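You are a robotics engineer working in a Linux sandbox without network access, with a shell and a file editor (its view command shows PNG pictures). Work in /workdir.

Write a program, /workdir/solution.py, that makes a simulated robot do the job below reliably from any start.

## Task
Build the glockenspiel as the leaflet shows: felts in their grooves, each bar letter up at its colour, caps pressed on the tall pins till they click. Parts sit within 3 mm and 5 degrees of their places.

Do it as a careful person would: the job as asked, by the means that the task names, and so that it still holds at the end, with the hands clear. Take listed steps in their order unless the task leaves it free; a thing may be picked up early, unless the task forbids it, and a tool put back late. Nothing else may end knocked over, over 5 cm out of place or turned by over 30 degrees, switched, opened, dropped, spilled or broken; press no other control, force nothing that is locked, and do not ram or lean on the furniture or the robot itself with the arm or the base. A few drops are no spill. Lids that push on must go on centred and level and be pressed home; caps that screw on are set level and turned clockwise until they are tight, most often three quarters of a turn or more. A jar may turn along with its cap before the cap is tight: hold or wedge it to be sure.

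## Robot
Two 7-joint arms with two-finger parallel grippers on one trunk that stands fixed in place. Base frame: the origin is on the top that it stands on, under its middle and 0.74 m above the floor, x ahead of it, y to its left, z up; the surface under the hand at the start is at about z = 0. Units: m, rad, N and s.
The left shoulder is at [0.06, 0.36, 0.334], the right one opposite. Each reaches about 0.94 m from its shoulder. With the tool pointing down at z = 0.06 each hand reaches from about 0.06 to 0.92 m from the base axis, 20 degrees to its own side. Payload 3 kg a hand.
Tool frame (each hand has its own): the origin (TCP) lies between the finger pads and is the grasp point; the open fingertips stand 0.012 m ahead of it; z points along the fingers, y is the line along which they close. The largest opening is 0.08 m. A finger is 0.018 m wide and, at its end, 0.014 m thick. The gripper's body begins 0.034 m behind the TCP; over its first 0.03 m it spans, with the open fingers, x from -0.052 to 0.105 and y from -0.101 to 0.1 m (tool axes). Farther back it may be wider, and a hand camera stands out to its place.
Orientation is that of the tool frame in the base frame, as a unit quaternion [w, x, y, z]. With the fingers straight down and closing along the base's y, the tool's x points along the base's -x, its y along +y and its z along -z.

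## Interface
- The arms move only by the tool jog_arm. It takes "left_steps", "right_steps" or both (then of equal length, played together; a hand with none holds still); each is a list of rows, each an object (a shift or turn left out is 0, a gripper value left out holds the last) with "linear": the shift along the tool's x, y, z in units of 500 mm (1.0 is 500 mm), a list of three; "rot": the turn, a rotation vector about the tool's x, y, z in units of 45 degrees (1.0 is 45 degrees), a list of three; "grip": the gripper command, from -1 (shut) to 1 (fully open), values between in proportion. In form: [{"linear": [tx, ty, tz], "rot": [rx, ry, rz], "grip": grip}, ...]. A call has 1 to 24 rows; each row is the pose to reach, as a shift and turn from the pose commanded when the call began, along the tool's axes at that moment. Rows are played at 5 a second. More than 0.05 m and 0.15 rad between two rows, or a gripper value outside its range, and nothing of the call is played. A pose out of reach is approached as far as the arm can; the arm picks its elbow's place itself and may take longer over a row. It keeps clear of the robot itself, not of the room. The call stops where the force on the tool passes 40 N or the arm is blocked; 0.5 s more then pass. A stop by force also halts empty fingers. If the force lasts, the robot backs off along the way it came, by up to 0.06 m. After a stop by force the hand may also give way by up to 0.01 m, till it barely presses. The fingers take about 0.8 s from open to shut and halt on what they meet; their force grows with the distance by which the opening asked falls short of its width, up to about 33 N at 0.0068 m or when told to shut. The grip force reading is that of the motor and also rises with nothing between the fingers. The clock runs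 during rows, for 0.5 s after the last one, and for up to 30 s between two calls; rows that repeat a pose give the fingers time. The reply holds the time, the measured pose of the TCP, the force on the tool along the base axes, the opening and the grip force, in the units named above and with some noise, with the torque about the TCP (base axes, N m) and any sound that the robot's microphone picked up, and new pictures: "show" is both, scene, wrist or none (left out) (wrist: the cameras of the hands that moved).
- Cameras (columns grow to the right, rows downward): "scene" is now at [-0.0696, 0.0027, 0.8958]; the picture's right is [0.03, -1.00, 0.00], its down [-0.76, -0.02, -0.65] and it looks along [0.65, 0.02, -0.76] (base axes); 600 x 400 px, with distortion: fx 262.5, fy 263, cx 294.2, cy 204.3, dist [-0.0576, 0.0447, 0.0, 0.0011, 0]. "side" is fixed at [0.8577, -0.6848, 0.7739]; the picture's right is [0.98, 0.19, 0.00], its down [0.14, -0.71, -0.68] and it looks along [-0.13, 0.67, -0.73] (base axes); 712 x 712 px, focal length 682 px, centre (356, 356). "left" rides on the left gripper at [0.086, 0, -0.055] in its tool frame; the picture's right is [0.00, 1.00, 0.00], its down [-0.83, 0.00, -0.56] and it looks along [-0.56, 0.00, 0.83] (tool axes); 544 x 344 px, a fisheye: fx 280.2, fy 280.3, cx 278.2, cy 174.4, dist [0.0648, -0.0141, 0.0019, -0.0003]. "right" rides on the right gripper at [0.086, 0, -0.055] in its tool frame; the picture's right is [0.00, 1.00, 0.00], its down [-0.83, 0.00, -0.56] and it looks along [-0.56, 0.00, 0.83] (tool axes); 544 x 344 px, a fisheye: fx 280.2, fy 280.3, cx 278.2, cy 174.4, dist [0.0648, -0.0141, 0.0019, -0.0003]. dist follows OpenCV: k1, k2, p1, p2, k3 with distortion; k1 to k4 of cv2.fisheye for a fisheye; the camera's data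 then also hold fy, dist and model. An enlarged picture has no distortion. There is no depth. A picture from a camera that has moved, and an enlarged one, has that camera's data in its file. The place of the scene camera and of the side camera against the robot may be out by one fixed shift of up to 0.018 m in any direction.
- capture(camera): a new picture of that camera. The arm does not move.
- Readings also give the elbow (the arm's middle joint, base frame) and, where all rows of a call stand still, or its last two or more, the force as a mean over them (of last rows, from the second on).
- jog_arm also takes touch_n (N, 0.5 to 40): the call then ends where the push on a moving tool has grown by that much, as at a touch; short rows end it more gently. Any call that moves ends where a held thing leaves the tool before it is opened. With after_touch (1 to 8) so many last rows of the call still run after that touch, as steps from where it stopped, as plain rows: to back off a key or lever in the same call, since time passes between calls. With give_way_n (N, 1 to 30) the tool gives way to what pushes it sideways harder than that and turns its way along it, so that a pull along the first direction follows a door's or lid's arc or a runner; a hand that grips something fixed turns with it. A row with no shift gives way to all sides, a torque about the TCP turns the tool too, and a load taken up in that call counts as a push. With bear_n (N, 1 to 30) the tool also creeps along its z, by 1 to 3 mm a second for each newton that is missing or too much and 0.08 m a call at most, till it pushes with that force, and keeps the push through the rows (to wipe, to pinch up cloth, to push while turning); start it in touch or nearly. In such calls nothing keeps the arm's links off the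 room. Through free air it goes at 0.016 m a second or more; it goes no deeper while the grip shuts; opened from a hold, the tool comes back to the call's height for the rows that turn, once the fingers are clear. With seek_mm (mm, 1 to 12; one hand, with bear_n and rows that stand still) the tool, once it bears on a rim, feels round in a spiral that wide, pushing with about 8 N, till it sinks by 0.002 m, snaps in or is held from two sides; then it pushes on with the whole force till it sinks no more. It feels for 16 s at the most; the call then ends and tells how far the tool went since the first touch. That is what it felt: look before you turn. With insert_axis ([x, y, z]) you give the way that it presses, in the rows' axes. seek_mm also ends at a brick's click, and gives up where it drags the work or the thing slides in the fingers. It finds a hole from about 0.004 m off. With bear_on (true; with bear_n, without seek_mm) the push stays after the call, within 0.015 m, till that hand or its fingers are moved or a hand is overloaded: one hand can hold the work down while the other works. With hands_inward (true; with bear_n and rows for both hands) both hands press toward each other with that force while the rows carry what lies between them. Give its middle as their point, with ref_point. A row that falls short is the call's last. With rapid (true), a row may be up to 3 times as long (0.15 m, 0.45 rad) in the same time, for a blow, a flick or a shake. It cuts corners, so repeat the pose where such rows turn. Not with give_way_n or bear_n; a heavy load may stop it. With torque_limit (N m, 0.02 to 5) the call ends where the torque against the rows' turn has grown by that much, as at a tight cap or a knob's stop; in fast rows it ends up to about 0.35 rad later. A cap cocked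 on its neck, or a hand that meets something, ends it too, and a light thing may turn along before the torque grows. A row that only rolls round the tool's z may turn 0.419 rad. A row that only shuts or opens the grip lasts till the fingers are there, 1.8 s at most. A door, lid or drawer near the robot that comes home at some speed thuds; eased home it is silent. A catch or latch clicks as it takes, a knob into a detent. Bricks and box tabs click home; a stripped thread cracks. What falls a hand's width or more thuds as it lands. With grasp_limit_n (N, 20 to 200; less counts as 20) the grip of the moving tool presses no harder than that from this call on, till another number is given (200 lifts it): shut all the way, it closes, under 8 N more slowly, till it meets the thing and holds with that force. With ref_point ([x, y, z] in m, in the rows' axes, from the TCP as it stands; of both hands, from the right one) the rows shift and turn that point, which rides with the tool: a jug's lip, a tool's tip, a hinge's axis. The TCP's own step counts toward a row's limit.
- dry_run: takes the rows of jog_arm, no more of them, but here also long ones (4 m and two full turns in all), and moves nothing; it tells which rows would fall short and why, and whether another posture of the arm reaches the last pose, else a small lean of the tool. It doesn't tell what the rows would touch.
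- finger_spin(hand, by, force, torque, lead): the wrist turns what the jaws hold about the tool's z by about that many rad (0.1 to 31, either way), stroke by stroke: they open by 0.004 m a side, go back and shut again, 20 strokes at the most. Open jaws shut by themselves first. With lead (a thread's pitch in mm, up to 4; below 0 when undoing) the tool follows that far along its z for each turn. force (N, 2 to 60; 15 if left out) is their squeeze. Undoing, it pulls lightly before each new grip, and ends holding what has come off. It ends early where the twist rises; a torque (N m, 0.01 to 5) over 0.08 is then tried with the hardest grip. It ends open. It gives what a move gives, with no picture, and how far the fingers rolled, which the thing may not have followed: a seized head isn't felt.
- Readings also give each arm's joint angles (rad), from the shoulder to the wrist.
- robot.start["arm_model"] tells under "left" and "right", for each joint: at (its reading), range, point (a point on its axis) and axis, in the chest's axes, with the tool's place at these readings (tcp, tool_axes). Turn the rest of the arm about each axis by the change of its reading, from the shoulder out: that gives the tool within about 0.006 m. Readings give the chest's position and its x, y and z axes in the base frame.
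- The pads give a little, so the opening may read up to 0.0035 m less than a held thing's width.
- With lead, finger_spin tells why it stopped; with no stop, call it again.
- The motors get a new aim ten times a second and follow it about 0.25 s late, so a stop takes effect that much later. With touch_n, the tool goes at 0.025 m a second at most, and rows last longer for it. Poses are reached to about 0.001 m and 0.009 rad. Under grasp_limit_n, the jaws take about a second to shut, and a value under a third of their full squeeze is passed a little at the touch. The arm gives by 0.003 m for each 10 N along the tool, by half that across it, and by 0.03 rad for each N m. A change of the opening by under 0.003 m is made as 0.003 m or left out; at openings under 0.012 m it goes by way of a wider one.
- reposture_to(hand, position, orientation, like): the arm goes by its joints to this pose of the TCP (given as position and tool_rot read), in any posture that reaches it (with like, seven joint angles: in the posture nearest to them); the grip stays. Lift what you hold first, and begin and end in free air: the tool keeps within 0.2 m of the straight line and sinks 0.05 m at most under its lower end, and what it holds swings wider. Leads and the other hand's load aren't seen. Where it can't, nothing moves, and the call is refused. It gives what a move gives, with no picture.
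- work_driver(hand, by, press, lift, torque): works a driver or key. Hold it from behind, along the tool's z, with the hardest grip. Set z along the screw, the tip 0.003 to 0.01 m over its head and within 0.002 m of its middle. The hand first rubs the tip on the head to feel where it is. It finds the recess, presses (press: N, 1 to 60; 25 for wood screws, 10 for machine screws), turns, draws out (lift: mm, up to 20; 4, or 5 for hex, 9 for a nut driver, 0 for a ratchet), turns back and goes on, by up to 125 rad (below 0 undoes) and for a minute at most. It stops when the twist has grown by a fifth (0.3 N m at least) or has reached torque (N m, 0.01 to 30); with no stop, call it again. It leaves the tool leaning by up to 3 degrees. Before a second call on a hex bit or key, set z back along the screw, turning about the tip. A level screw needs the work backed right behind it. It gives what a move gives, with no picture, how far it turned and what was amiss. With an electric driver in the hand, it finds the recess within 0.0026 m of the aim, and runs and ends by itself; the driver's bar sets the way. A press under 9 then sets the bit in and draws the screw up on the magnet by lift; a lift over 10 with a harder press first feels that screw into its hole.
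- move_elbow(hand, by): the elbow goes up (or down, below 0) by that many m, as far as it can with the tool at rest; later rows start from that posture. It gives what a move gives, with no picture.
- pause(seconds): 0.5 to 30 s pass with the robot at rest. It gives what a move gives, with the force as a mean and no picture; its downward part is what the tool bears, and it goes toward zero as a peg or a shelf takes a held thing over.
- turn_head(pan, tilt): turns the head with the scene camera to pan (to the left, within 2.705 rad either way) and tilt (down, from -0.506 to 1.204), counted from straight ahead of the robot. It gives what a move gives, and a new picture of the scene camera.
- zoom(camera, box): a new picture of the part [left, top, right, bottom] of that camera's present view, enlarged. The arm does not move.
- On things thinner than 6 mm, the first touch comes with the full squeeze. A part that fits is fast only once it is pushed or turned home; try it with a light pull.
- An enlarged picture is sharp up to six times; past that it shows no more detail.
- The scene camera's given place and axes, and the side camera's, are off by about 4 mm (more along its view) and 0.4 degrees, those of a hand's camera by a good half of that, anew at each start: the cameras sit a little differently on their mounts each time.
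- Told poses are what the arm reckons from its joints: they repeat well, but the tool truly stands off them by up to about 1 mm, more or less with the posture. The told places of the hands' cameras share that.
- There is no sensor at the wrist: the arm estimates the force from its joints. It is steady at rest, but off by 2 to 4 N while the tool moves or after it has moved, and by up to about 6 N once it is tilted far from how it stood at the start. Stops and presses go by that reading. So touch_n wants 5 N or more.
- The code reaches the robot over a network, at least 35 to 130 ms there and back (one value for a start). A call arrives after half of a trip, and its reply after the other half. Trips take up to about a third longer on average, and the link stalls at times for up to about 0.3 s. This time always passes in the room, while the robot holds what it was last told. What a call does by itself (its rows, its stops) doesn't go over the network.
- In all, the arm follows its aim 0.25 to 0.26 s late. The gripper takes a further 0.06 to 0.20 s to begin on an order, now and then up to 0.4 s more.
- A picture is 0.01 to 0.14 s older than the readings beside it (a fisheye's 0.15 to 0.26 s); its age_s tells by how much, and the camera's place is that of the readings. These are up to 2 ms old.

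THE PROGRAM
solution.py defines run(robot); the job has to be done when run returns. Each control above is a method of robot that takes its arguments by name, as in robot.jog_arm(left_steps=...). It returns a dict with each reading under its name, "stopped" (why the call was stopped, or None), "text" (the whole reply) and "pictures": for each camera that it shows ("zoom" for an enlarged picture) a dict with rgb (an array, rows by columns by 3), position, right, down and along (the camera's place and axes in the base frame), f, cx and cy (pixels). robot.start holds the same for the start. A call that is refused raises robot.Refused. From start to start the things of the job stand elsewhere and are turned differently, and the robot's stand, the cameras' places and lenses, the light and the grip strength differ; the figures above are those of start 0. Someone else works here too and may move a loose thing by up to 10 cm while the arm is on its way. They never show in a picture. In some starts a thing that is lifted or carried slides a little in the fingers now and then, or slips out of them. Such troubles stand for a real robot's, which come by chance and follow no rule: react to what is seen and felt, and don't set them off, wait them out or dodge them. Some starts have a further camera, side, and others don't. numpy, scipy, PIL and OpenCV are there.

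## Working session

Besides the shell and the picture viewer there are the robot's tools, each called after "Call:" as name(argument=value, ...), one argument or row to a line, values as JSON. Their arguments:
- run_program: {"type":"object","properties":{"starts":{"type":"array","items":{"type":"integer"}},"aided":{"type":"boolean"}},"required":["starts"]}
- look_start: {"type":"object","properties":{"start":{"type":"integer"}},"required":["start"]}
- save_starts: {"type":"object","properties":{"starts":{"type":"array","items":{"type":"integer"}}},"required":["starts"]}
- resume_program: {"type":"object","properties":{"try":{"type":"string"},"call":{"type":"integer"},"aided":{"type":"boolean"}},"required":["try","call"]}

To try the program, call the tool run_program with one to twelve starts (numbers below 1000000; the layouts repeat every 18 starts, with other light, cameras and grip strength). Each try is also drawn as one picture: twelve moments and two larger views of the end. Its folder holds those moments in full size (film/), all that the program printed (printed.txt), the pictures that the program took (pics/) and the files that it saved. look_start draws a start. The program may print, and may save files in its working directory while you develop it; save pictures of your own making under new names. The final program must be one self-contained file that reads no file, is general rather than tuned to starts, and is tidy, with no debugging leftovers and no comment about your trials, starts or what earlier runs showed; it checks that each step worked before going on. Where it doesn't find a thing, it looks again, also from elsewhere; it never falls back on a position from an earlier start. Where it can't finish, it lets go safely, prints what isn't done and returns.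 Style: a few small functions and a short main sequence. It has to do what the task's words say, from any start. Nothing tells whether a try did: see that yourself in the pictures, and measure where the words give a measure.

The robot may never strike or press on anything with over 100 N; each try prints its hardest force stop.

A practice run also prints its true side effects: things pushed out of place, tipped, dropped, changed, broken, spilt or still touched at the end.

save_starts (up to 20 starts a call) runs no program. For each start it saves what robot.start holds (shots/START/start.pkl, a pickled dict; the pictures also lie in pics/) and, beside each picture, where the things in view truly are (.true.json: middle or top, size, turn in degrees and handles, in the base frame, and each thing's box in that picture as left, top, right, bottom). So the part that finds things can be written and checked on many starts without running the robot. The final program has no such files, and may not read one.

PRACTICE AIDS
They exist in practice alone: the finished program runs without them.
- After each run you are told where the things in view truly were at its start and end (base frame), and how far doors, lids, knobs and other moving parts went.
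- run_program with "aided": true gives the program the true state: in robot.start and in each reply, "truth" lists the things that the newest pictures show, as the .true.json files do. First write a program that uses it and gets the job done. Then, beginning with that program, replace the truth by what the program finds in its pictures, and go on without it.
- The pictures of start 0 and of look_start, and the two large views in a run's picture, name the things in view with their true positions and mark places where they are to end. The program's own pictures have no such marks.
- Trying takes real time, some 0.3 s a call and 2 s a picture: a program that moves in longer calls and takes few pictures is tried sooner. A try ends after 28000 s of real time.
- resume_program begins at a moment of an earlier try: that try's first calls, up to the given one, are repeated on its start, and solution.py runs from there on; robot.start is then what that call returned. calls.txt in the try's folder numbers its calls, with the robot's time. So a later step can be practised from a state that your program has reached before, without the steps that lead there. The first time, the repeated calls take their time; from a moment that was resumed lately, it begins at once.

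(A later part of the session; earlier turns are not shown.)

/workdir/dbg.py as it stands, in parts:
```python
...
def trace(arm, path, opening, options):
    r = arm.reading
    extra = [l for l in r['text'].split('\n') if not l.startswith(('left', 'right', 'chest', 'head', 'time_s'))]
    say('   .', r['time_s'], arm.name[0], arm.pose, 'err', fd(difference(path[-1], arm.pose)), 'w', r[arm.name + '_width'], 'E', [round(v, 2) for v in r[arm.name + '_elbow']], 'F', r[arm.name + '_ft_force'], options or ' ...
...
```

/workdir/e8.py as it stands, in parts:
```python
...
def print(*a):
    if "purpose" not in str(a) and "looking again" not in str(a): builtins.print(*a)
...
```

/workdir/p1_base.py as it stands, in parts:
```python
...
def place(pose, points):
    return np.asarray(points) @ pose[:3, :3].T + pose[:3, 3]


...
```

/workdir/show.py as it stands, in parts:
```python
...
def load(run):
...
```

```bash
cd /workdir && python3 - <<'EOF'
import glob,re
for d in sorted(glob.glob('/workdir/runs/022*')):
    L=open(d+'/trace.txt').read().split('\n'); out=[]
    for i,l in enumerate(L):
        if l.startswith('===== the cap'): out.append('\n  '+l[17:]+':')
        if not out: continue
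        if l.startswith('DROP'): out.append('DROP('+','.join(str(round(float(v))) for v in re.search(r'\((\S+) (\S+)',l).groups())+')')
        if l.startswith('  local'):
            s=L[i-1].split()[-1]; p=[round(float(v)) for v in l[9:].strip(' []').split()]
            if abs(p[1])<215 and abs(p[0])<120: out.append(f'[{p[0]},{p[1]},{p[2]}]{s[1:]}')
        if l.startswith('MISSED') and 'purpose' not in l: out.append('<'+l[7:].replace('the fingers ','').replace('it has ','')[:9]+'>')
        if 'passed its limit' in l: out.append('FORCE')
    print(d[-2:],' '.join(out)[:1500])
EOF
```

```text
55 
  high C: DROP(49,157) 
  B: DROP(-18,179) 
  A: [4,194,-19].71 <slipped o> [53,207,-19].81 DROP(-22,146) [50,75,26].39 
  G: [50,75,26].43 DROP(-21,-115) 
  F: DROP(-10,-216) [-12,-197,-18].84 
  E: [43,75,26].34 [-37,90,29].57 [-53,-73,25].27 [50,-110,25].33 [56,-72,24].35 [13,77,25].33 [43,109,24].29 [1,115,25].33 [48,-39,26].37 [44,-2,25].38 [41,70,25].36 [45,2,25].37 [47,39,27].36 [38,71,8].38 [61,-39,26].37 [72,-148,-20].47 [71,-139,-19].45 [64,-2,25].39 [-3,115,24].33 [57,75,25].37 [33,142,8].41 [54,-110,26].36 [-39,54,29].53 [61,-74,26].37
60 
  high C: DROP(-9,239) 
  B: DROP(-21,167) 
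  A: DROP(-22,146) [50,74,25].39 
  G: [44,73,25].36 DROP(-36,-8) [-36,0,25].76 
  F: DROP(-42,-18) 
  E: DROP(-6,-243) 
  D: [44,75,26].39 [48,39,26].48 [44,37,26].29 [51,-75,26].38 [-44,-53,29].58 [59,-109,25].35 [-36,90,29].57 [-38,55,29].58 [50,115,25].36 [57,-38,26].38 [46,-1,25].43 [63,-74,25].36 [45,2,25].41 [48,39,26].45 [51,-69,25].41 [69,-38,27].34 [60,-136,8].44 [60,-68,6].48 [48,-77,25].39 [65,39,26].42 [55,77,25].41 [0,111,26].38 [66,-110,26].30 [64,-74,26].41
64 
  high C: DROP(-4,261) 
  B: DROP(69,174) 
  A: <shut to 0> DROP(-38,54) 
  G: [65,207,-19].83 DROP(-32,62) 
  F: DROP(-30,-85) 
  E: DROP(-11,-215) [-11,-213,-18].90 
  D: [-29,-82,27].72 DROP(-29,-166) [-34,-188,-20].75 
  low C: [58,-75,26].37 [60,-115,25].34 [-46,-91,30].59 [36,114,26].34 [-2,113,25].37 [2,117,25].38 [56,-74,24].31 [-25,70,25].60 <shut to 0> [49,-107,8].36 [-25,70,25].62 [-38,53,29].51 [59,-75,26].37 [54,-111,25].34 [53,-143,8].45 [64,38,25].40 [-34,126,29].58 [54,-4,26].35 [50,-36,26].28 [44,33,26].36 [46,38,26].32 [41,38,26].34 [45,1,25].36 [77,-140,-20].30 [66,-4,26].43 [60,-75,26].39 [24,140,8].42 [34,139,8].43 [49,114,26].35 [69,-39,27].36 [37,69,26].32 [57,-111,26].30
65 
  high C: DROP(-11,227) 
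  B: <met somet> DROP(-17,185) 
  A: DROP(-22,162) [-18,180,-17].53 [-18,180,-18].69 <met somet> [53,75,26].36 [43,110,25].32 <met somet> 
  G: [52,75,25].39 [46,110,25].31 DROP(-34,-16) [-35,126,28].58 
  F: DROP(-30,-88) [52,76,26].38 [43,111,25].28 [-5,116,26].34 [-18,180,-19].58 [-34,186,-20].70 <met somet> [49,-34,26].34 [45,2,25].35 [62,-114,25].35 [-48,-76,26].32 [-30,-108,25].61 
  E: [43,77,25].34 [53,114,25].29 [52,3,25].35 [58,-108,24].38 [-56,-72,25].38 [64,-2,25].39 [3,115,25].33 [4,78,25].33 [-3,82,26].37 [55,-72,24].36 [50,-40,27].39 [45,-2,25].36 [-17,180,-19].58 [-17,179,-18].60 <met somet> [48,-35,26].36 [50,-73,26].33 [-56,-108,24].32 [61,-39,26].37 [58,-109,25].33 [0,116,26].34 [52,75,26].38 [-35,90,30].57 [-70,-112,-19].49 [-76,-150,-20].49 [-76,-152,-19].57 <shut to 0> [42,71,25].39 [46,37,26].30 [2,69,27].38 [49,-73,25].36 [-57,-73,25].37 [61,-136,8].41 [-50,112,24].28 [36,142,8].36 [3,114,25].32 [-72,-111,-19].44 [49,-104,25].38 [47,-168,-19].49 [54,-168,-18].42 [-21,59,26].38 [-21,17,26].39 [-20,86,26].42 [93,-69,-19].39 [86,-34,-19].33 [85,37,-18].33 FORCE [90,37,-18].33 [99,82,-18].30 [-2,41,26].41 [97,-36,-20].40 [90,-74,-19].33 [96,-91,-20].28 [92,66,-18].32
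68 
  high C: DROP(43,155) 
  B: DROP(-7,237) [18,186,-19].80 
  A: DROP(-33,82) [-24,74,24].50 [-23,74,24].56 [-24,73,24].52 
  G: [44,75,26].39 <met somet> DROP(-22,-108) 
  F: DROP(-13,-197) <met somet> <met somet> [-18,-184,-19].62 
  E: [-24,-97,27].84 DROP(-26,-147) [-15,-180,-20].54 [-15,-180,-19].71 
  D: [52,75,25].41 [49,-2,25].33 [51,-39,26].36 [42,-1,25].33 [60,-109,24].32 <met somet> [48,113,24].35 [54,-73,24].34 [51,-142,7].41 <met somet> [51,-142,7].40 <met somet> [72,-173,-18].40 [50,-142,7].39 [77,-150,-20].43 [52,-2,25].36 [-44,-54,30].56 [-57,-108,24].35 [2,116,26].36 [58,3,25].41 [58,-41,26].35 [51,-74,24].29 [49,-115,25].33 [59,-35,25].41 [37,76,26].34 [44,36,26].36 [62,-40,26].41 [68,-76,26].35 [65,-2,24].44 [51,75,26].38 [24,140,9].44 [60,-109,25].32 [50,-140,8].45
71 
  high C: DROP(122,184) 
  B: [114,185,-18].84 DROP(1,113) <slipped o> 
  A: <slipped o> DROP(-23,141) [-34,178,-19].61 <shut to 0> 
  G: [40,112,26].31 DROP(-32,-36) 
  F: [-32,178,-19].64 [-32,178,-19].80 <shut to 0> [-32,179,-20].62 [-32,178,-20].80 <shut to 0> [46,41,27].33 DROP(-10,-211) [-10,-207,-19].85 <slipped o> [-11,-183,-19].57 [-11,-182,-19].65 
  E: [46,2,25].37 [60,-114,24].36 [49,-73,25].36 [52,-1,24].38 [64,40,26].43 [40,110,25].31 [-38,55,30].53 [53,-38,26].37 [49,-74,26].38 [53,34,26].36 [52,39,25].34 [49,-34,26].33 [38,74,25].27 [73,-146,-20].46 [79,-142,-18].50 [77,-141,-18].41 [66,-2,25].49 [59,-2,25].36 [63,-40,27].37 [-10,107,25].46 [-11,107,25].50 [-11,107,25].51 [58,79,26].31 [66,2,25].40 [61,-108,24].37 [-37,54,29].61 [52,-75,26].34
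```

```bash
cd /workdir && f=runs/022_start65/trace.txt; n=$(grep -n "local \[ *-76\.[0-9]* *-15[12]\|local \[ *-75\.[0-9]* *-15[12]" $f | tail -1 | cut -d: -f1); sed -n "$((n-2)),\$p" $f | grep -v "   view\| fit cap \[[0-9]*\] \|pinpoint\|axis" | sed 's/E \[[^]]*\]//; s/; the commanded.*//; s/err \[\([^|]*\)|[^]]*\]/e[\1]/' | awk '/^   \./{split($0,a,"F \\["); split(a[2],b,","); m=b[1]^2+b[2]^2+b[3]^2; if(m>30||/!!|touch/)print; next} {print}' | cut -c1-200 | head -70
```

```text
 fit cap [302, 303] (516.8 -91.7 20.0 | 90.19 89.81 -179.88) 0.57
  local [ -76.4 -151.7  -18.7]
  plan (29.58, '(518.4 -97.5 51.5 | -74.93 0.00 0.00)', (15, 0.006, np.float64(25.5), 36))
   . 2240 r (518.4 -97.7 51.1 | -74.79 0.14 0.18) e[0.21 0.01 -0.40 ] w 0.0251  F [0.9, 1.8, 2.6] {'touch_n': 7} 
MISSED the fingers shut to 0 mm
 fit cap [314, 315] (635.8 130.8 63.3 | -179.71 89.80 179.71) 0.39
  local [42.3 70.9 24.6]
 fit cap [316, 317] (639.0 97.0 65.2 | -0.01 -0.43 2.22) 0.30
  local [45.7 37.2 26.5]
 fit cap [318, 319] (595.6 129.1 65.4 | 179.94 89.62 -0.27) 0.38
  local [ 2.2 69.3 26.7]
 fit cap [321, 322] (642.7 -12.8 63.5 | -0.08 89.65 0.08) 0.36
  local [ 49.4 -72.6  24.8]
 fit cap [323, 324] (536.7 -13.1 63.3 | -179.76 89.34 -0.57) 0.37
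  local [-56.6 -73.1  24.6]
 fit cap [325, 326] (654.3 -75.9 46.3 | -0.55 89.70 -179.16) 0.41
  local [  61.1 -135.7    7.6]
 fit cap [328, 329] (545.8 172.8 62.5 | 179.75 89.72 -0.58) 0.28
  local [-50.1 112.3  24.3]
 fit cap [330, 331] (631.5 202.8 45.8 | 0.16 89.84 -0.16) 0.36
  local [ 35.7 142.2   7.6]
 fit cap [332, 333] (599.2 174.9 63.2 | 178.45 89.80 -178.45) 0.32
  local [  3.4 114.3  25. ]
   . 2416 r (522.2 -77.9 75.6 | 95.27 0.24 0.09) e[-6.05 -1.36 -0.57 ] w 0.0401  F [3.4, -10.9, 2.8]  
 fit cap [335, 336] (521.5 -51.1 20.0 | -177.55 89.57 177.55) 0.44
  local [ -71.7 -111.1  -18.7]
   . 2420 r (520.0 -74.3 97.9 | 95.68 0.30 0.50) e[2.97 1.63 -2.81 ] w 0.0401  F [2.7, -4.4, -3.9]  
 fit cap [337, 338] (642.4 -43.7 64.0 | 2.00 89.92 -2.00) 0.38
  local [  49.2 -103.5   25.3]
 fit cap [339, 340] (639.9 -107.7 19.8 | 26.28 89.76 -157.89) 0.49
  local [  46.7 -167.6  -18.9]
 fit cap [341, 342] (647.2 -107.8 20.2 | -2.36 89.77 176.66) 0.42
  local [  54.1 -167.6  -18.5]
 fit cap [344, 345] (574.7 119.5 64.1 | -178.20 89.21 178.20) 0.38
  local [-21.2  58.9  25.9]
 fit cap [346, 347] (574.7 77.5 64.5 | -0.01 -2.10 179.13) 0.39
  local [-21.2  16.9  26.3]
 fit cap [348, 349] (576.4 146.3 64.4 | 134.40 89.73 0.60) 0.42
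  local [-19.5  85.7  26.2]
   . 2494 r (684.4 -4.1 77.5 | 105.11 -0.04 0.32) e[0.36 0.82 1.29 ] w 0.0399  F [1.5, 0.1, 6.0]  
   . 2495 r (684.2 -4.1 77.4 | 105.11 -0.04 0.32) e[0.41 1.02 1.19 ] w 0.0399  F [1.9, 0.0, 5.9]  
   . 2496 r (684.1 -3.8 77.5 | 104.95 -0.20 0.30) e[0.00 0.00 0.00 ] w 0.0401  F [1.3, 1.7, 5.9] elbow 
   . 2500 r (681.5 -0.6 77.3 | 174.84 -0.10 0.23) e[4.10 -3.28 1.07 ] w 0.0395  F [-9.2, 6.0, 8.6]  
 fit cap [351, 352] (686.4 -9.5 19.9 | 81.25 89.79 165.06) 0.39
  local [ 93.2 -69.3 -18.8]
   . 2510 r (681.3 39.9 76.6 | 174.50 -0.56 0.37) e[4.24 -1.80 0.39 ] w 0.0403  F [-10.8, 2.5, 4.4]  
 fit cap [353, 354] (678.9 25.3 20.1 | 93.36 88.56 -3.36) 0.33
  local [ 85.6 -34.5 -18.6]
   . 2520 r (676.4 80.4 75.9 | 173.68 -0.75 0.96) e[8.01 0.05 -0.30 ] w 0.041  F [-22.1, -5.2, 9.4]  
 fit cap [355, 356] (678.6 96.7 20.4 | 3.09 89.19 -3.09) 0.33
  local [ 85.2  36.9 -18.3]
   . 2542 l (696.4 95.6 80.0 | -133.99 -0.02 -0.26) e[0.65 0.94 4.27 ] w 0.0397  F [1.0, 0.0, 1.7]  !! stops so far: 1, the hardest at 40 N / stopped in row 6 (left hand): the force on the tool passed
 fit cap [358, 359] (685.9 97.6 19.8 | -86.72 89.50 176.72) 0.33
  local [ 89.9  37.  -18.4]
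   . 2546 l (695.9 96.1 99.4 | -133.99 -0.02 -0.26) e[0.06 -0.63 -0.79 ] w 0.0397  F [-0.4, 1.5, -2.2]  !! stops so far: 1, the hardest at 40 N
   . 2548 l (688.7 137.5 78.7 | -104.54 0.00 0.00) e[0.82 1.08 3.02 ] w 0.0401  F [-2.2, 0.4, 6.2]  !! stops so far: 1, the hardest at 40 N
   . 2552 l (687.8 139.2 73.4 | -174.73 0.00 0.00) e[0.06 -0.57 -2.28 ] w 0.0395  F [-0.8, 1.9, 0.0]  !! stops so far: 1, the hardest at 40 N
 fit cap [360, 361] (694.8 142.6 20.2 | -85.03 88.27 -2.16) 0.30
  local [ 98.9  82.  -18. ]
   . 2555 l (687.3 139.2 100.1 | -174.73 0.00 0.00) e[0.44 0.46 -0.09 ] w 0.0397  F [-0.1, 0.9, -2.4]  !! stops so far: 1, the hardest at 40 N
   . 2560 l (597.9 104.6 124.7 | -58.31 -0.10 0.06) e[-0.94 0.08 -0.49 ] w 0.0397  F [1.6, 0.2, -2.0]  !! stops so far: 1, the hardest at 40 N
   . 2563 l (599.0 103.7 125.4 | -128.20 0.15 -0.05) e[-0.34 0.54 0.22 ] w 0.0397  F [-0.4, 1.1, -2.9]  !! stops so far: 1, the hardest at 40 N
 fit cap [362, 363] (593.9 101.1 64.6 | 49.32 88.51 -4.32) 0.41
  local [-2.  40.6 26.4]
   . 2570 l (498.9 520.5 299.3 | 0.23 -0.23 -0.23) e[-1.12 0.48 -0.68 ] w 0.0397  F [1.1, 0.0, -2.2]  !! stops so far: 1, the hardest at 40 N
   . 2574 r (641.2 10.7 257.1 | -0.01 7.80 -0.12) e[-1.86 0.82 -1.83 ] w 0.08  F [0.5, 2.3, 2.9]  !! stops so far: 1, the hardest at 40 N
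   . 2579 r (701.3 27.1 76.5 | 105.11 0.10 0.50) e[0.31 -0.08 0.31 ] w 0.0401  F [2.6, 2.3, 3.4]  !! stops so far: 1, the hardest at 40 N
   . 2580 r (701.3 27.0 76.6 | 104.95 0.12 0.34) e[0.21 -0.06 0.41 ] w 0.0401  F [2.5, 2.4, 3.2]  !! stops so far: 1, the hardest at 40 N
   . 2583 r (693.8 30.8 76.6 | 174.73 -0.57 0.14) e[7.86 -3.40 0.35 ] w 0.0401  F [-19.9, 2.9, 7.4]  !! stops so far: 1, the hardest at 40 N
 fit cap [365, 366] (690.2 23.4 19.1 | -8.33 89.90 164.43) 0.40
```

View /workdir/runs/022_start65/film.png

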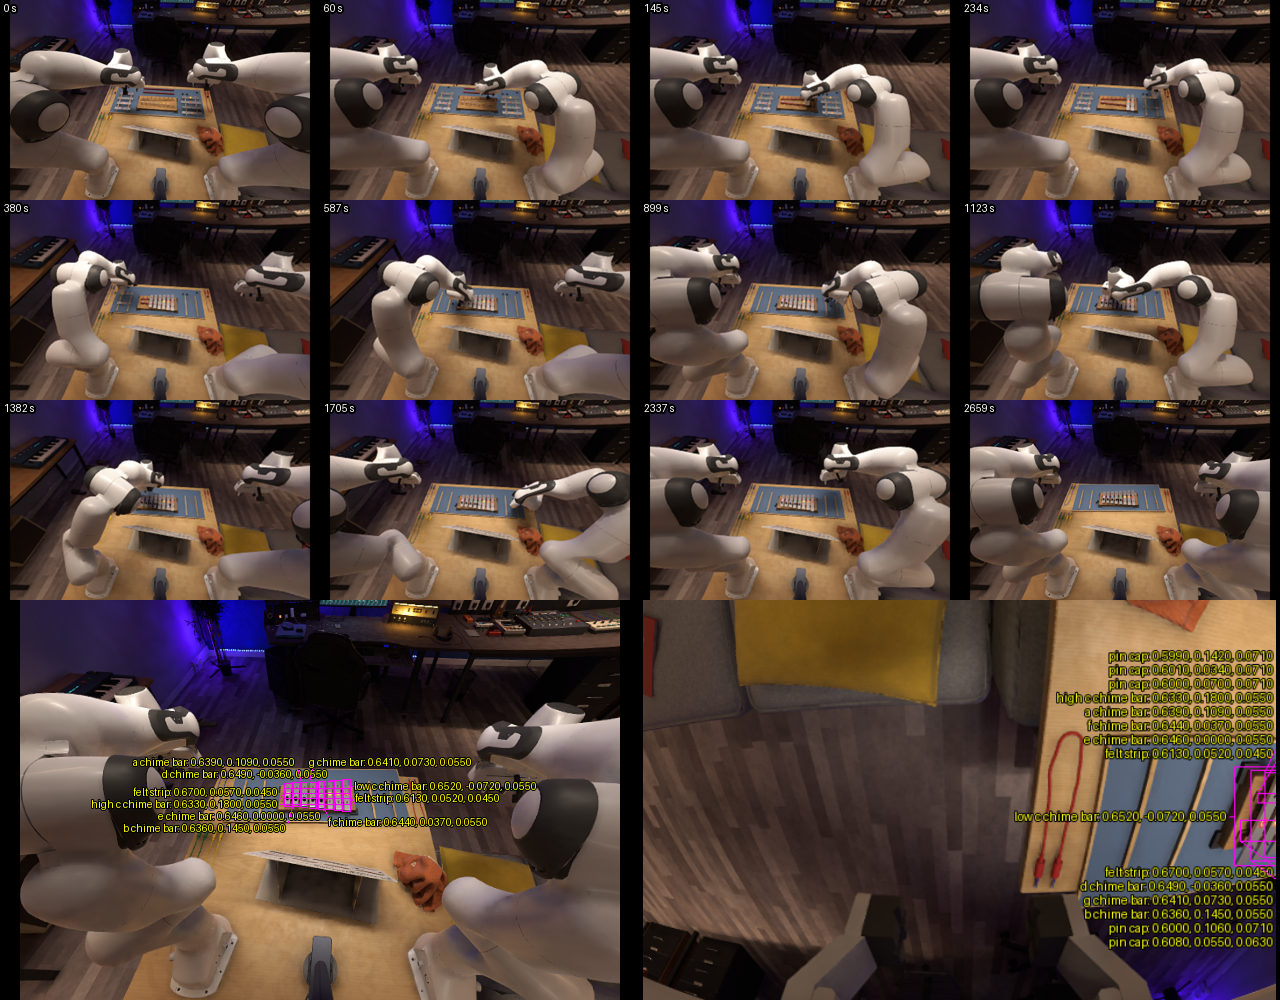

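```bash
cd /workdir && cat > t26.py <<'EOF'
# list wide views in the last search of each run
exec(open('show.py').read().split("if __name__")[0])
for run in sys.argv[1:]:
    L,view=load(run)
    w=[n for n,l in enumerate(L) if l['pic'].get('model')=='fisheye'][-16:]
    print(run,[(n,L[n]['arm'][0],np.round(place(inv(L[n]['frame']),L[n]['pic']['position'])*100).astype(int).tolist()[:2]) for n in w[:9]])
EOF
python3 t26.py 22_55 22_71 22_64; grep -B1 "local \[ *-25\.[0-9]* *\(69\|70\)\|local \[ *-2[34]\.[0-9]* *7[34]\|local \[ *-1[01]\.[0-9]* *10[67]\|local \[ *-\(29\|30\)\.[0-9]* *-10[78]" runs/022*/trace.txt | grep "fit cap" | cut -c9-120
```

```text
22_55 [(147, 'r', [-1, -30]), (148, 'l', [-1, 30]), (153, 'r', [-12, -25]), (154, 'l', [-12, 25]), (155, 'r', [2, -30]), (156, 'l', [2, 30]), (157, 'r', [-3, -5]), (158, 'l', [-3, 5]), (161, 'r', [-1, -30])]
22_71 [(193, 'r', [-1, -30]), (194, 'l', [-1, 30]), (195, 'r', [-12, -25]), (196, 'l', [-12, 25]), (199, 'r', [2, -30]), (200, 'l', [2, 30]), (201, 'r', [-3, -5]), (202, 'l', [-3, 5]), (207, 'r', [-1, -30])]
22_64 [(210, 'r', [-1, -30]), (211, 'l', [-1, 30]), (212, 'r', [-12, -25]), (213, 'l', [-12, 25]), (214, 'r', [2, -30]), (215, 'l', [2, 30]), (216, 'r', [-3, -5]), (217, 'l', [-3, 5]), (220, 'r', [-1, -30])]
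_start64/trace.txt- fit cap [192, 193] (618.9 28.8 63.8 | -139.29 85.59 -175.71) 0.60
_start64/trace.txt- fit cap [206, 207] (618.9 28.7 63.8 | -139.12 85.63 -175.88) 0.62
_start65/trace.txt- fit cap [207, 208] (563.6 -47.7 63.7 | 135.11 86.30 178.35) 0.61
_start68/trace.txt- fit cap [101, 102] (572.0 84.9 62.0 | 143.73 87.41 179.80) 0.50
_start68/trace.txt- fit cap [103, 104] (572.2 85.0 62.2 | 135.85 87.66 179.10) 0.56
_start68/trace.txt- fit cap [105, 106] (571.6 84.3 62.0 | 153.64 88.71 -177.24) 0.52
_start71/trace.txt- fit cap [249, 250] (583.8 117.8 63.2 | 57.52 89.11 166.56) 0.46
_start71/trace.txt- fit cap [251, 252] (583.2 117.7 63.3 | 82.71 89.34 178.45) 0.50
_start71/trace.txt- fit cap [253, 254] (582.8 117.8 63.0 | 102.21 88.81 -177.42) 0.51
```

```bash
cd /workdir && wc -l p1_base.py p2_find.py p3_job.py && cat p1_base.py
```

```text
  468 p1_base.py
  247 p2_find.py
  640 p3_job.py
 1355 total
"""Builds the glockenspiel: two felts, eight bars from low C upward, then eight caps.

Poses are 4x4 matrices in the base frame. A hand's pose is its tool frame turned so that x is
ahead and z is up when the fingers point down; its camera then sits behind it, on the -x side.
A positive pitch raises the camera. Lengths are in metres, angles in degrees.
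"""
import re
from contextlib import suppress
from copy import copy
from itertools import product

import cv2
import numpy as np
from numpy.linalg import inv, norm
from scipy.spatial.transform import Rotation
import pickle, time  #D

# The kit. The frame's origin is the middle of its top; x points from the tall pins to the short
# ones and y from low C to high C. Felts and bars lie along their x, a cap's closed end is its +z.
TABLE_TOP, TRAY_TOP, BAR_TOP = -0.038, -0.026, 0.020
TRAY, TABLE = (-0.112, 0.205, -0.400, 0.400), (-0.22, 0.245, -0.48, 0.48)
RAIL_HEIGHT, RACK_Y, RAIL_Y, BRACKET_HEIGHT = 0.009, 0.29, 0.045, 0.012
FRAME, FREE_PLACE = (-0.0695, 0.0695, -0.164, 0.164), (0.125, 0, TRAY_TOP)
NOTES = ("low C", "D", "E", "F", "G", "A", "B", "high C")
COLOURS = ((170, 35, 40), (215, 100, 40), (220, 175, 50), (60, 130, 65),
           (60, 140, 135), (55, 75, 150), (115, 65, 145), (230, 115, 150))
WOOD, BLUE, STEEL, RED = (175, 115, 60), (85, 100, 130), (150, 135, 135), (130, 30, 35)
NOTE_Y = (np.arange(8) - 3.5) * 0.036
PIN_X = 0.048 - 0.002 * np.arange(8)
TALL_PIN, SHORT_PIN, PIN_RADIUS, DOT_RADIUS = 0.0325, 0.0254, 0.0019, 0.00765
GROOVE_X, GROOVE_SLANT, GROOVE_WALL = 0.0285, np.degrees(np.arctan(1 / 18)), 0.005
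FELT = np.array([0.290, 0.010, 0.014])
BARS = [np.array([0.175 * 2 ** (-step / 24), 0.024, 0.006]) for step in (0, 2, 4, 5, 7, 9, 11, 12)]
STICKER_RADIUS, HOLE_RADIUS = 0.0095, 0.0029
CAP_RADIUS, CAP_HEIGHT, CAP_SEAT = 0.007, 0.017, 0.0325

# The hand, in its own frame.
FLIP = np.diag([-1.0, 1, -1, 1])
FINGERTIP, FINGER_WIDTH, FINGER_THICKNESS, PALM = 0.012, 0.018, 0.014, 0.034
WRIST, WRIST_TURN, REACH, OVERREACH, TRAVEL_HEIGHT = 0.21, 155, 0.775, 0.07, 0.062
CAMERA = np.array([[0, 0.8272, 0.5619, -0.086], [1, 0, 0, 0], [0, 0.5619, -0.8272, 0.055], [0, 0, 0, 1]])
NEAR_BOX, CAP_BOX = (122, 0, 422, 300), (198, 90, 358, 250)


class Stuck(Exception):
    """A step could not be done."""


class Missed(Exception):
    """An attempt went wrong and can be made again."""


# ---------------------------------------------------------------- geometry

def pose_at(xyz=(0, 0, 0), yaw=0, pitch=0, roll=0):
    pose = np.eye(4)
    pose[:3, :3] = Rotation.from_euler("ZYX", [yaw, pitch, roll], degrees=True).as_matrix()
    pose[:3, 3] = xyz
    return pose


def angles(pose):
    return Rotation.from_matrix(pose[:3, :3]).as_euler("ZYX", degrees=True)


def heading(vector):
    return np.degrees(np.arctan2(vector[1], vector[0]))


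def wrap(angle, period=360):
    return (angle + period / 2) % period - period / 2


def raised(pose, height):
    return pose_at((0, 0, height)) @ pose


def nudged(pose, change):
    """The pose after a shift and a rotation vector (rad) along its own axes."""
    step = np.eye(4)
    step[:3, :3] = cv2.Rodrigues(np.array(change[3:], float))[0]
    step[:3, 3] = change[:3]
    return pose @ step


def difference(a, b):
    """Shift and rotation vector (rad) that lead from a to b, along the axes of a."""
    step = inv(a) @ b
    return np.r_[step[:3, 3], Rotation.from_matrix(step[:3, :3]).as_rotvec()]


def place(pose, points):
    return np.asarray(points) @ pose[:3, :3].T + pose[:3, 3]


def within(box, points, margin=0.0):
    return np.all((points[..., :2] > np.array(box[0:4:2]) - margin) & (points[..., :2] < np.array(box[1:4:2]) + margin), -1)


# ---------------------------------------------------------------- pictures

class View:
    """A picture of a hand's camera, with the camera's and the hand's pose."""

    def __init__(self, picture, mount, opening, frame):
        told = np.eye(4)
        u, _, vt = np.linalg.svd(np.array([picture[k] for k in ("right", "down", "along")]).T)
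        told[:3, :3], told[:3, 3] = u @ vt, picture["position"]
        self.hand, self.camera, self.opening, self.frame = told @ inv(CAMERA), told @ mount, opening, frame
        self.focal = np.array([picture["f"], picture.get("fy", picture["f"])])
        self.centre = np.array([picture["cx"], picture["cy"]]) - 0.5
        self.fisheye = picture["dist"] if picture.get("model") == "fisheye" else None
        self.log = np.log(cv2.GaussianBlur(np.float32(picture["rgb"]), (0, 0), 0.7) + 6)

    def project(self, points, camera=None):
        p = place(inv(self.camera if camera is None else camera), points)
        if self.fisheye is None:
            return self.centre + self.focal * p[..., :2] / np.maximum(p[..., 2:], 1e-3)
        radius = norm(p[..., :2], axis=-1, keepdims=True) + 1e-12
        angle = np.arctan2(radius, p[..., 2:])
        bent = angle * np.polyval([*self.fisheye[::-1], 1], angle ** 2)
        return self.centre + self.focal * p[..., :2] * bent / radius

    def brightness(self):
        """The same view in the grey of its brightest channel, in which black stands out from any colour."""
        grey = copy(self)
        grey.log = np.dstack([cv2.GaussianBlur(self.log.max(axis=-1), (0, 0), 0.7)] * 3)
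        return grey

    def sample(self, pixels):
        return cv2.remap(self.log, np.float32(pixels), None, cv2.INTER_LINEAR, borderMode=cv2.BORDER_REPLICATE)

    def sees(self, points, margin=2):
        """Which points are in the picture and not behind the fingers or the gripper's body."""
        pixels = self.project(points)
        seen = np.all((pixels > margin) & (pixels < np.array(self.log.shape[1::-1]) - margin - 1), axis=-1)
        eye, p = CAMERA[:3, 3], place(inv(self.hand), points)
        for x in (-FINGER_WIDTH / 2, 0, FINGER_WIDTH / 2):
            share = (x - eye[0]) / np.maximum(p[..., :1] - eye[0], 1e-6)
            _, y, z = np.moveaxis(eye + share * (p - eye), -1, 0)
            out = np.abs(y) - self.opening / 2
            finger = (z > -FINGERTIP - 0.001) & (out > -0.002) & (out < 0.018 + 0.5 * np.maximum(z, 0))
            seen &= ~((share[..., 0] < 1) & (finger | (z > 0.022)))
        return seen

    def behind_frame(self, points):
        if self.frame is None:
            return np.zeros(len(points), bool)
        eye, p = (place(inv(self.frame), at) for at in (self.camera[:3, 3], points))
        return (p[:, 2] < -0.004) & within(FRAME, eye + (p - eye) * eye[2] / np.maximum(eye[2] - p[:, 2:], 1e-6), 0.001)

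    def from_above(self, middle, size, pixel):
        """The plane of a pose as a map of log colours (rows along x), and where that map is valid."""
        x, y = (np.arange(-(s / 2 // pixel), s / 2 // pixel + 1) * pixel for s in size)
        points = place(middle, np.stack(np.broadcast_arrays(x[:, None], y, 0), -1))
        return self.sample(self.project(points)), self.sees(points), points


# ---------------------------------------------------------------- outlines and their fit
# An outline is a table with a row for each point on an edge: the point, the edge's direction
# (anticlockwise round the thing, as seen) and the log colour of the inside less that of the
# outside, or zeros where that is unknown.

def edge_rows(points, directions, contrast):
    contrast = np.array(contrast, float) / (norm(contrast) or 1)
    return np.hstack(np.broadcast_arrays(points, directions, contrast[None]))


def line(a, b, count, contrast=(0, 0, 0)):
    a, b = np.array(a, float), np.array(b, float)
    return edge_rows(a + (np.arange(count)[:, None] + 0.5) / count * (b - a), (b - a) / norm(b - a), contrast)


def circle(middle, radius, count, contrast=(0, 0, 0)):
    turn = np.arange(count) * 2 * np.pi / count
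    out = np.stack([np.cos(turn), np.sin(turn), 0 * turn], 1)
    return edge_rows(middle + radius * out, np.cross([0, 0, 1], out), contrast)


def hue_step(inside, outside):
    step = np.log(np.array(inside, float) / outside)
    return step - step.mean()


def silhouette(corners, eye, spacing, contrast):
    """The outline of the convex body with these corners as it is seen from the eye."""
    ahead = -eye / norm(eye)
    right = np.cross(ahead, [0.01, 1, 0.02] if abs(ahead[1]) < 0.9 else [1, 0, 0])
    rays = corners - eye
    flat = rays @ np.array([right, np.cross(right, ahead)]).T / np.maximum(rays @ ahead, 1e-3)[:, None]
    hull = corners[cv2.convexHull(np.float32(flat), returnPoints=False)[:, 0]]
    return np.vstack([line(a, b, max(1, round(norm(b - a) / spacing)), contrast)
                      for a, b in zip(hull, np.roll(hull, -1, 0))])


def top_outline(size, eye, spacing, contrast):
    """The edges of a box's top behind which the eye sees the background."""
    corners = np.array([(1, -1, 1), (1, 1, 1), (-1, 1, 1), (-1, -1, 1)]) * size / 2
    rows = [line(a, b, max(6, round(norm(b - a) / spacing)), contrast)
            for a, b in zip(corners, np.roll(corners, -1, 0)) if np.cross(b - a, eye - a)[2] > 0]
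    return np.vstack(rows)


def frame_outline(eye, covered=0):
    """The dots that no bar covers yet, the tips of the pins and the edges of the wood."""
    rows = [circle((0, NOTE_Y[i], 0), DOT_RADIUS, 24, hue_step(COLOURS[i], WOOD)) for i in range(covered, 8)]
    for x, y in zip(PIN_X, NOTE_Y):
        rows += [circle((-x, y, TALL_PIN), 0.001, 6), circle((x, y, SHORT_PIN), 0.001, 6)]
    _, x, _, y = FRAME
    corners = np.array([(x, -y, 0), (x, y, 0), (-x, y, 0), (-x, -y, 0)])
    for a, b in zip(corners, np.roll(corners, -1, 0)):
        if np.cross(b - a, eye - a)[2] > 0:
            rows.append(line(0.8 * a + 0.2 * b, 0.2 * a + 0.8 * b, 16, hue_step(WOOD, BLUE)))
    return np.vstack(rows)


def felt_outline(eye):
    """A felt's edges are rounded, so from the side its top looks lower than it is."""
    return top_outline(FELT - (0.001, 0.0003, 0.0044), eye, 0.004, (1, -1, 0))


def held_felt_outline(eye):
    """From above it looks narrower instead."""
    return top_outline(FELT - (0.001, 0.0021, 0.0006), eye, 0.004, (1, -1, 0))


def strip_outline(size, eye, contrast):
    """The outline of a strip that may lie on any side, less a face that is seen too slantwise to show its colour."""
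    corners = np.array(list(product((-1, 1), repeat=3)))
    facing = corners[:, 1:] * (eye[1:] - np.sign(eye[1:]) * size[1:] / 2) / norm(eye[1:])
    return silhouette(corners[facing.max(axis=1) > 0.3] * size / 2, eye, 0.005, contrast)


def fallen_felt_outline(eye):
    return strip_outline(FELT - 0.0005, eye, (1, -1, 0))


def bar_outline(note, fallen=False):
    """The holes and the edges of the face that is turned to the eye, and the sticker if it is on that face."""
    size = BARS[note]
    sticker = circle((0, 0, size[2] / 2), STICKER_RADIUS, 24, hue_step(COLOURS[note], STEEL))
    holes = np.vstack([circle((side * PIN_X[note], 0, size[2] / 2), HOLE_RADIUS, 16) for side in (-1, 1)])

    def outline(eye):
        turn = np.array([1, 1, 1] if eye[2] > 0 else [1, -1, -1])
        eye = eye * turn
        rows = [strip_outline(size, eye, (0, 0, 0)) if fallen else top_outline(size, eye, 0.005, (0, 0, 0))]
        if eye[2] > 0.25 * norm(eye):
            rows += [holes, sticker] if turn[2] > 0 else [holes]
        return np.vstack(rows) * np.r_[turn, turn, 1, 1, 1]

    return outline


def cap_outline(eye):
    rings = ((0.0068, -0.0083), (0.0068, 0.0057), (0.0046, 0.0083))
    corners = np.vstack([circle((0, 0, z), radius, 32)[:, :3] for radius, z in rings])
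    return silhouette(corners, eye, 0.0012, (-1, -1, -1))


def find_edges(view, outline, pose, reach):
    """Looks across each visible point of the outline, up to reach (m) away, for the best edge."""
    rows = outline(place(inv(pose), view.camera[:3, 3]))
    points = place(pose, rows[:, :3])
    rows = rows[view.sees(points) & ~view.behind_frame(points)]
    if len(rows) == 0:
        return np.zeros((0, 3)), np.zeros((0, 2)), np.zeros((0, 2)), np.zeros(0), np.zeros(0)
    points = place(pose, rows[:, :3])
    pixels = view.project(points)
    along = view.project(place(pose, rows[:, :3] + 1e-4 * rows[:, 3:6])) - pixels
    along /= norm(along, axis=1, keepdims=True) + 1e-12
    outward = along[:, ::-1] * (-1, 1)
    scale = view.focal[0] / norm(points - view.camera[:3, 3], axis=1)
    span = max(2.0, reach * np.median(scale))
    offsets = np.arange(-np.ceil(span) - 1, np.ceil(span) + 1.1, 0.5)
    probes = pixels[:, None] + offsets[:, None] * outward[:, None]
    profile = sum(view.sample(probes + k * along[:, None]) for k in (-1.5, 0, 1.5)) / 3
    steps = profile[:, :-2] - profile[:, 2:]
    known = rows[:, 6:].any(axis=1, keepdims=True)
    strength = np.where(known, np.einsum("nkc,nc->nk", steps, rows[:, 6:]), norm(steps, axis=2))
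    best = (strength * (1 - 0.5 * (offsets[1:-1] / offsets[-1]) ** 2))[:, 1:-1].argmax(axis=1) + 1
    before, peak, after = (strength[np.arange(len(rows)), best + k] for k in (-1, 0, 1))
    shift = offsets[best + 1] + 0.5 * np.clip(0.5 * (before - after) / np.minimum(before - 2 * peak + after, -1e-6), -1, 1)
    return rows[:, :3], pixels + shift[:, None] * outward, outward, np.clip(peak / 0.08, 0, 1), scale


def fit(views, outline, pose, spread, reaches, mount_spread=(0,) * 6):
    """Fits a pose, and if asked the camera's mount, to the edges in the views.

    spread is how far each of the pose's six values may be off (m, degrees). Returns the pose,
    the share of the outline that lies on edges, and the change of the mount.
    """
    spread = np.r_[spread, mount_spread] * np.tile([1, 1, 1, np.pi / 180, np.pi / 180, np.pi / 180], 2)
    free, change = np.flatnonzero(spread), np.zeros(12)
    cameras = [view.camera for view in views]

    def misses(change):
        return np.concatenate([
            np.sum((view.project(place(nudged(pose, change[:6]), points), nudged(camera, change[6:])) - pixels) * outward, 1) / scale
            for view, camera, (points, pixels, outward, _, scale) in zip(views, cameras, edges)])

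    for reach in reaches:
        edges = [find_edges(view, outline, nudged(pose, change[:6]), reach) for view in views]
        trust = np.concatenate([found[3] for found in edges])
        if len(trust) < 10:
            return pose, 0.0, np.zeros(6)
        noise = max(reach / 4, 0.00015)
        for _ in range(3):
            miss = misses(change)
            slope = np.stack([misses(change + 1e-6 * np.eye(12)[k]) - miss for k in free], 1) / 1e-6 * spread[free]
            weight = trust / (noise ** 2 + miss ** 2) / 4
            change[free] -= spread[free] * np.linalg.solve(
                slope.T @ (slope * weight[:, None]) + np.eye(len(free)),
                slope.T @ (weight * miss) + change[free] / spread[free])
        for view, camera in zip(views, cameras):
            view.camera = nudged(camera, change[6:])
    scale = np.concatenate([found[4] for found in edges])
    tolerance = np.maximum(0.0002, 0.7 / scale)
    return nudged(pose, change[:6]), np.mean(trust * np.exp(-0.5 * (misses(change) / tolerance) ** 2)), change[6:]


# ---------------------------------------------------------------- the arms

class Arm:
    """One arm with its camera. Its poses are in the coordinates that this camera sees."""

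    def __init__(self, robot, name):
        self.robot, self.name, self.side = robot, name, 1 if name == "left" else -1
        self.shoulder = np.array([0.06, 0.36 * self.side, 0.334])
        self.reading, self.bias, self.mount = robot.start, np.zeros(3), np.eye(4)
        self.frame, self.other, self.parked = None, None, False
        self.load, self.way_back, self.free_place, self.heard_click = 0, None, pose_at(FREE_PLACE, 90), False
        self.fitted, self.failed_grasps = [], []

    @property
    def pose(self):
        w, *xyz = self.reading[self.name + "_tool_rot"]
        tool = pose_at(self.reading[self.name + "_position"] + self.bias)
        tool[:3, :3] = Rotation.from_quat([*xyz, w]).as_matrix()
        return tool @ FLIP

    @property
    def opening(self):
        return self.reading[self.name + "_width"]

    def overreach(self, pose):
        """How far a place lies past the middle of the frame, on the other arm's side."""
        return max(0, -self.side * place(inv(self.frame), pose[:3, 3])[1])

    def failures_near(self, pose):
        return sum(norm((pose - failed)[:2, 3]) < 0.015 for failed in self.failed_grasps)

    def failures(self, hand):
        """How often this arm has tried about this grasp in vain."""
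        return sum(norm((hand - failed)[:2, 3]) < 0.012 and abs(hand[:3, 1] @ failed[:3, 1]) > 0.9 for failed in self.failed_grasps)

    def play(self, path, opening=None, **options):
        """Runs through the poses of a path. False if the motion was stopped on the way."""
        start = self.pose
        for first in range(0, len(path), 20):
            rows = []
            for pose in path[first:first + 20]:
                step = difference(start @ FLIP, pose @ FLIP)
                rows.append({"linear": list(step[:3] / 0.5), "rot": list(step[3:] / (np.pi / 4))})
                if opening is not None:
                    rows[-1]["grip"] = float(np.clip(opening / 0.04 - 1, -1, 1))
            self.reading = self.robot.jog_arm(**{self.name + "_steps": rows}, **options)
            trace(self, path, opening, options)  #D
            self.heard_click |= bool(re.search(r"heard.*(snap|click)", self.reading["text"]))
            if self.load and abs(self.opening - self.load) > 0.003:
                self.load = self.opening if self.opening > 0.002 else 0
                raise Missed("it has shifted in the fingers" if self.load else "it has slipped out of the fingers")
            if self.reading["stopped"]:
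                return False
            start = pose
        return True

    def middle_yaw(self, pose):
        """The yaw in the middle of the wrist's range at this place."""
        return heading(pose[:3, 3] - self.shoulder) - 45 * self.side

    def coordinates(self, pose):
        """Position, yaw within the wrist's range, and the tilt about the base's x and y that follows it."""
        axis = np.cross((0, 0, 1), pose[:3, 2])
        tilt = axis * np.arctan2(norm(axis), pose[2, 2]) / (norm(axis) or 1)
        yaw, middle = heading(Rotation.from_rotvec(-tilt).apply(pose[:3, 0])), self.middle_yaw(pose)
        return np.r_[pose[:3, 3], middle + wrap(yaw - middle), np.degrees(tilt[:2])]

    def can_turn_to(self, pose):
        return abs(wrap(angles(pose)[0] - self.middle_yaw(pose))) < WRIST_TURN

    def leaned(self, pose):
        """The pose, leaning toward the shoulder as far as it takes to reach it."""
        toward = heading(self.shoulder - pose[:3, 3])
        for lean in range(0, 31, 2):
            turn = pose_at(pose[:3, 3], toward)
            result = turn @ pose_at(pitch=lean) @ inv(turn) @ pose
            if norm(place(result, (0, 0, WRIST)) - self.shoulder) < REACH:
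                break
        return result

    def go(self, *goals, opening=None, step=0.04, rest=0, **options):
        """Moves in straight lines through the goals and stays at the last for some rows."""
        path = [self.pose]
        for goal in goals:
            a, b = self.coordinates(path[-1]), self.coordinates(goal)
            count = int(max(norm(b[:3] - a[:3]) / step, np.abs(b[3:] - a[3:]).sum() / 8)) + 1
            path += [nudged(pose_at(c[:3]), (0, 0, 0, *np.radians(c[4:]), 0)) @ pose_at(yaw=c[3])
                     for c in np.linspace(a, b, count + 1)[1:]]
        return self.play(path[1:] + path[-1:] * rest, opening, **options)

    def travel(self, goal, opening=None, rest=3, height=TRAVEL_HEIGHT):
        """Goes up, across at a height over the frame and slowly down to the goal, with the other arm out of the way."""
        self.other.park()
        self.parked = False
        height += -TABLE_TOP if self.frame is None else self.frame[2, 3]
        up, over = (raised(pose, max(0, height - pose[2, 3])) for pose in (self.pose, goal))
        risen = self.pose[2, 3] > height - 0.005 or self.go(up, step=0.025)
        self.raise_elbow()
        down = np.linspace(over, goal, int((over - goal)[2, 3] / 0.012) + 2)
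        if not (risen and self.go(over, *down, opening=opening, rest=rest)):
            raise Missed(f"the {self.name} arm was stopped on its way")

    def park(self):
        if not self.parked:
            self.go(raised(self.pose, max(0, 0.16 - self.pose[2, 3])), pose_at((0.5, 0.52 * self.side, 0.3)))
            self.parked = True

    def elbow_swing(self):
        """How far the elbow has swung from straight above the arm, inward if positive."""
        along = place(self.pose, (0, 0, WRIST)) - self.shoulder
        left = np.cross((0, 0, 1), along)
        up, elbow = np.cross(along / norm(along), left), self.reading[self.name + "_elbow"] - self.shoulder
        return -self.side * heading((elbow @ up, elbow @ left))

    def raise_elbow(self):
        """Keeps the elbow from drifting down, where the leaflet's stand is."""
        for _ in range(3):
            if not -45 < self.elbow_swing() < 20:
                with suppress(self.robot.Refused):
                    self.reading = self.robot.move_elbow(hand=self.name, by=0.2)
                    trace(self, [self.pose], None, 'elbow')  #D

    def grip(self, opening):
        self.load = 0
        self.play([self.pose] * 2, opening)

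    def squeeze(self, narrowest, widest):
        """Shuts the fingers on something that should be of this width."""
        opening = self.opening
        self.grip(0)
        width = self.opening
        if not narrowest - 0.004 < width < widest + 0.0005:
            self.grip(opening)
            raise Missed(f"the fingers shut to {width * 1000:.0f} mm")
        self.load = width

    def look(self, box=None):
        """Takes a picture, enlarged if a box is given. The arm has to be at rest."""
        self.raise_elbow()
        if box is None:
            picture = self.robot.capture(camera=self.name)["pictures"][self.name]
        else:
            picture = self.robot.zoom(camera=self.name, box=[float(v) for v in box])["pictures"]["zoom"]
        view = View(picture, self.mount, self.opening, self.frame)
        self.bias = view.hand[:3, 3] - self.reading[self.name + "_position"]
        keep(self, view, picture)  #D
        return view
```

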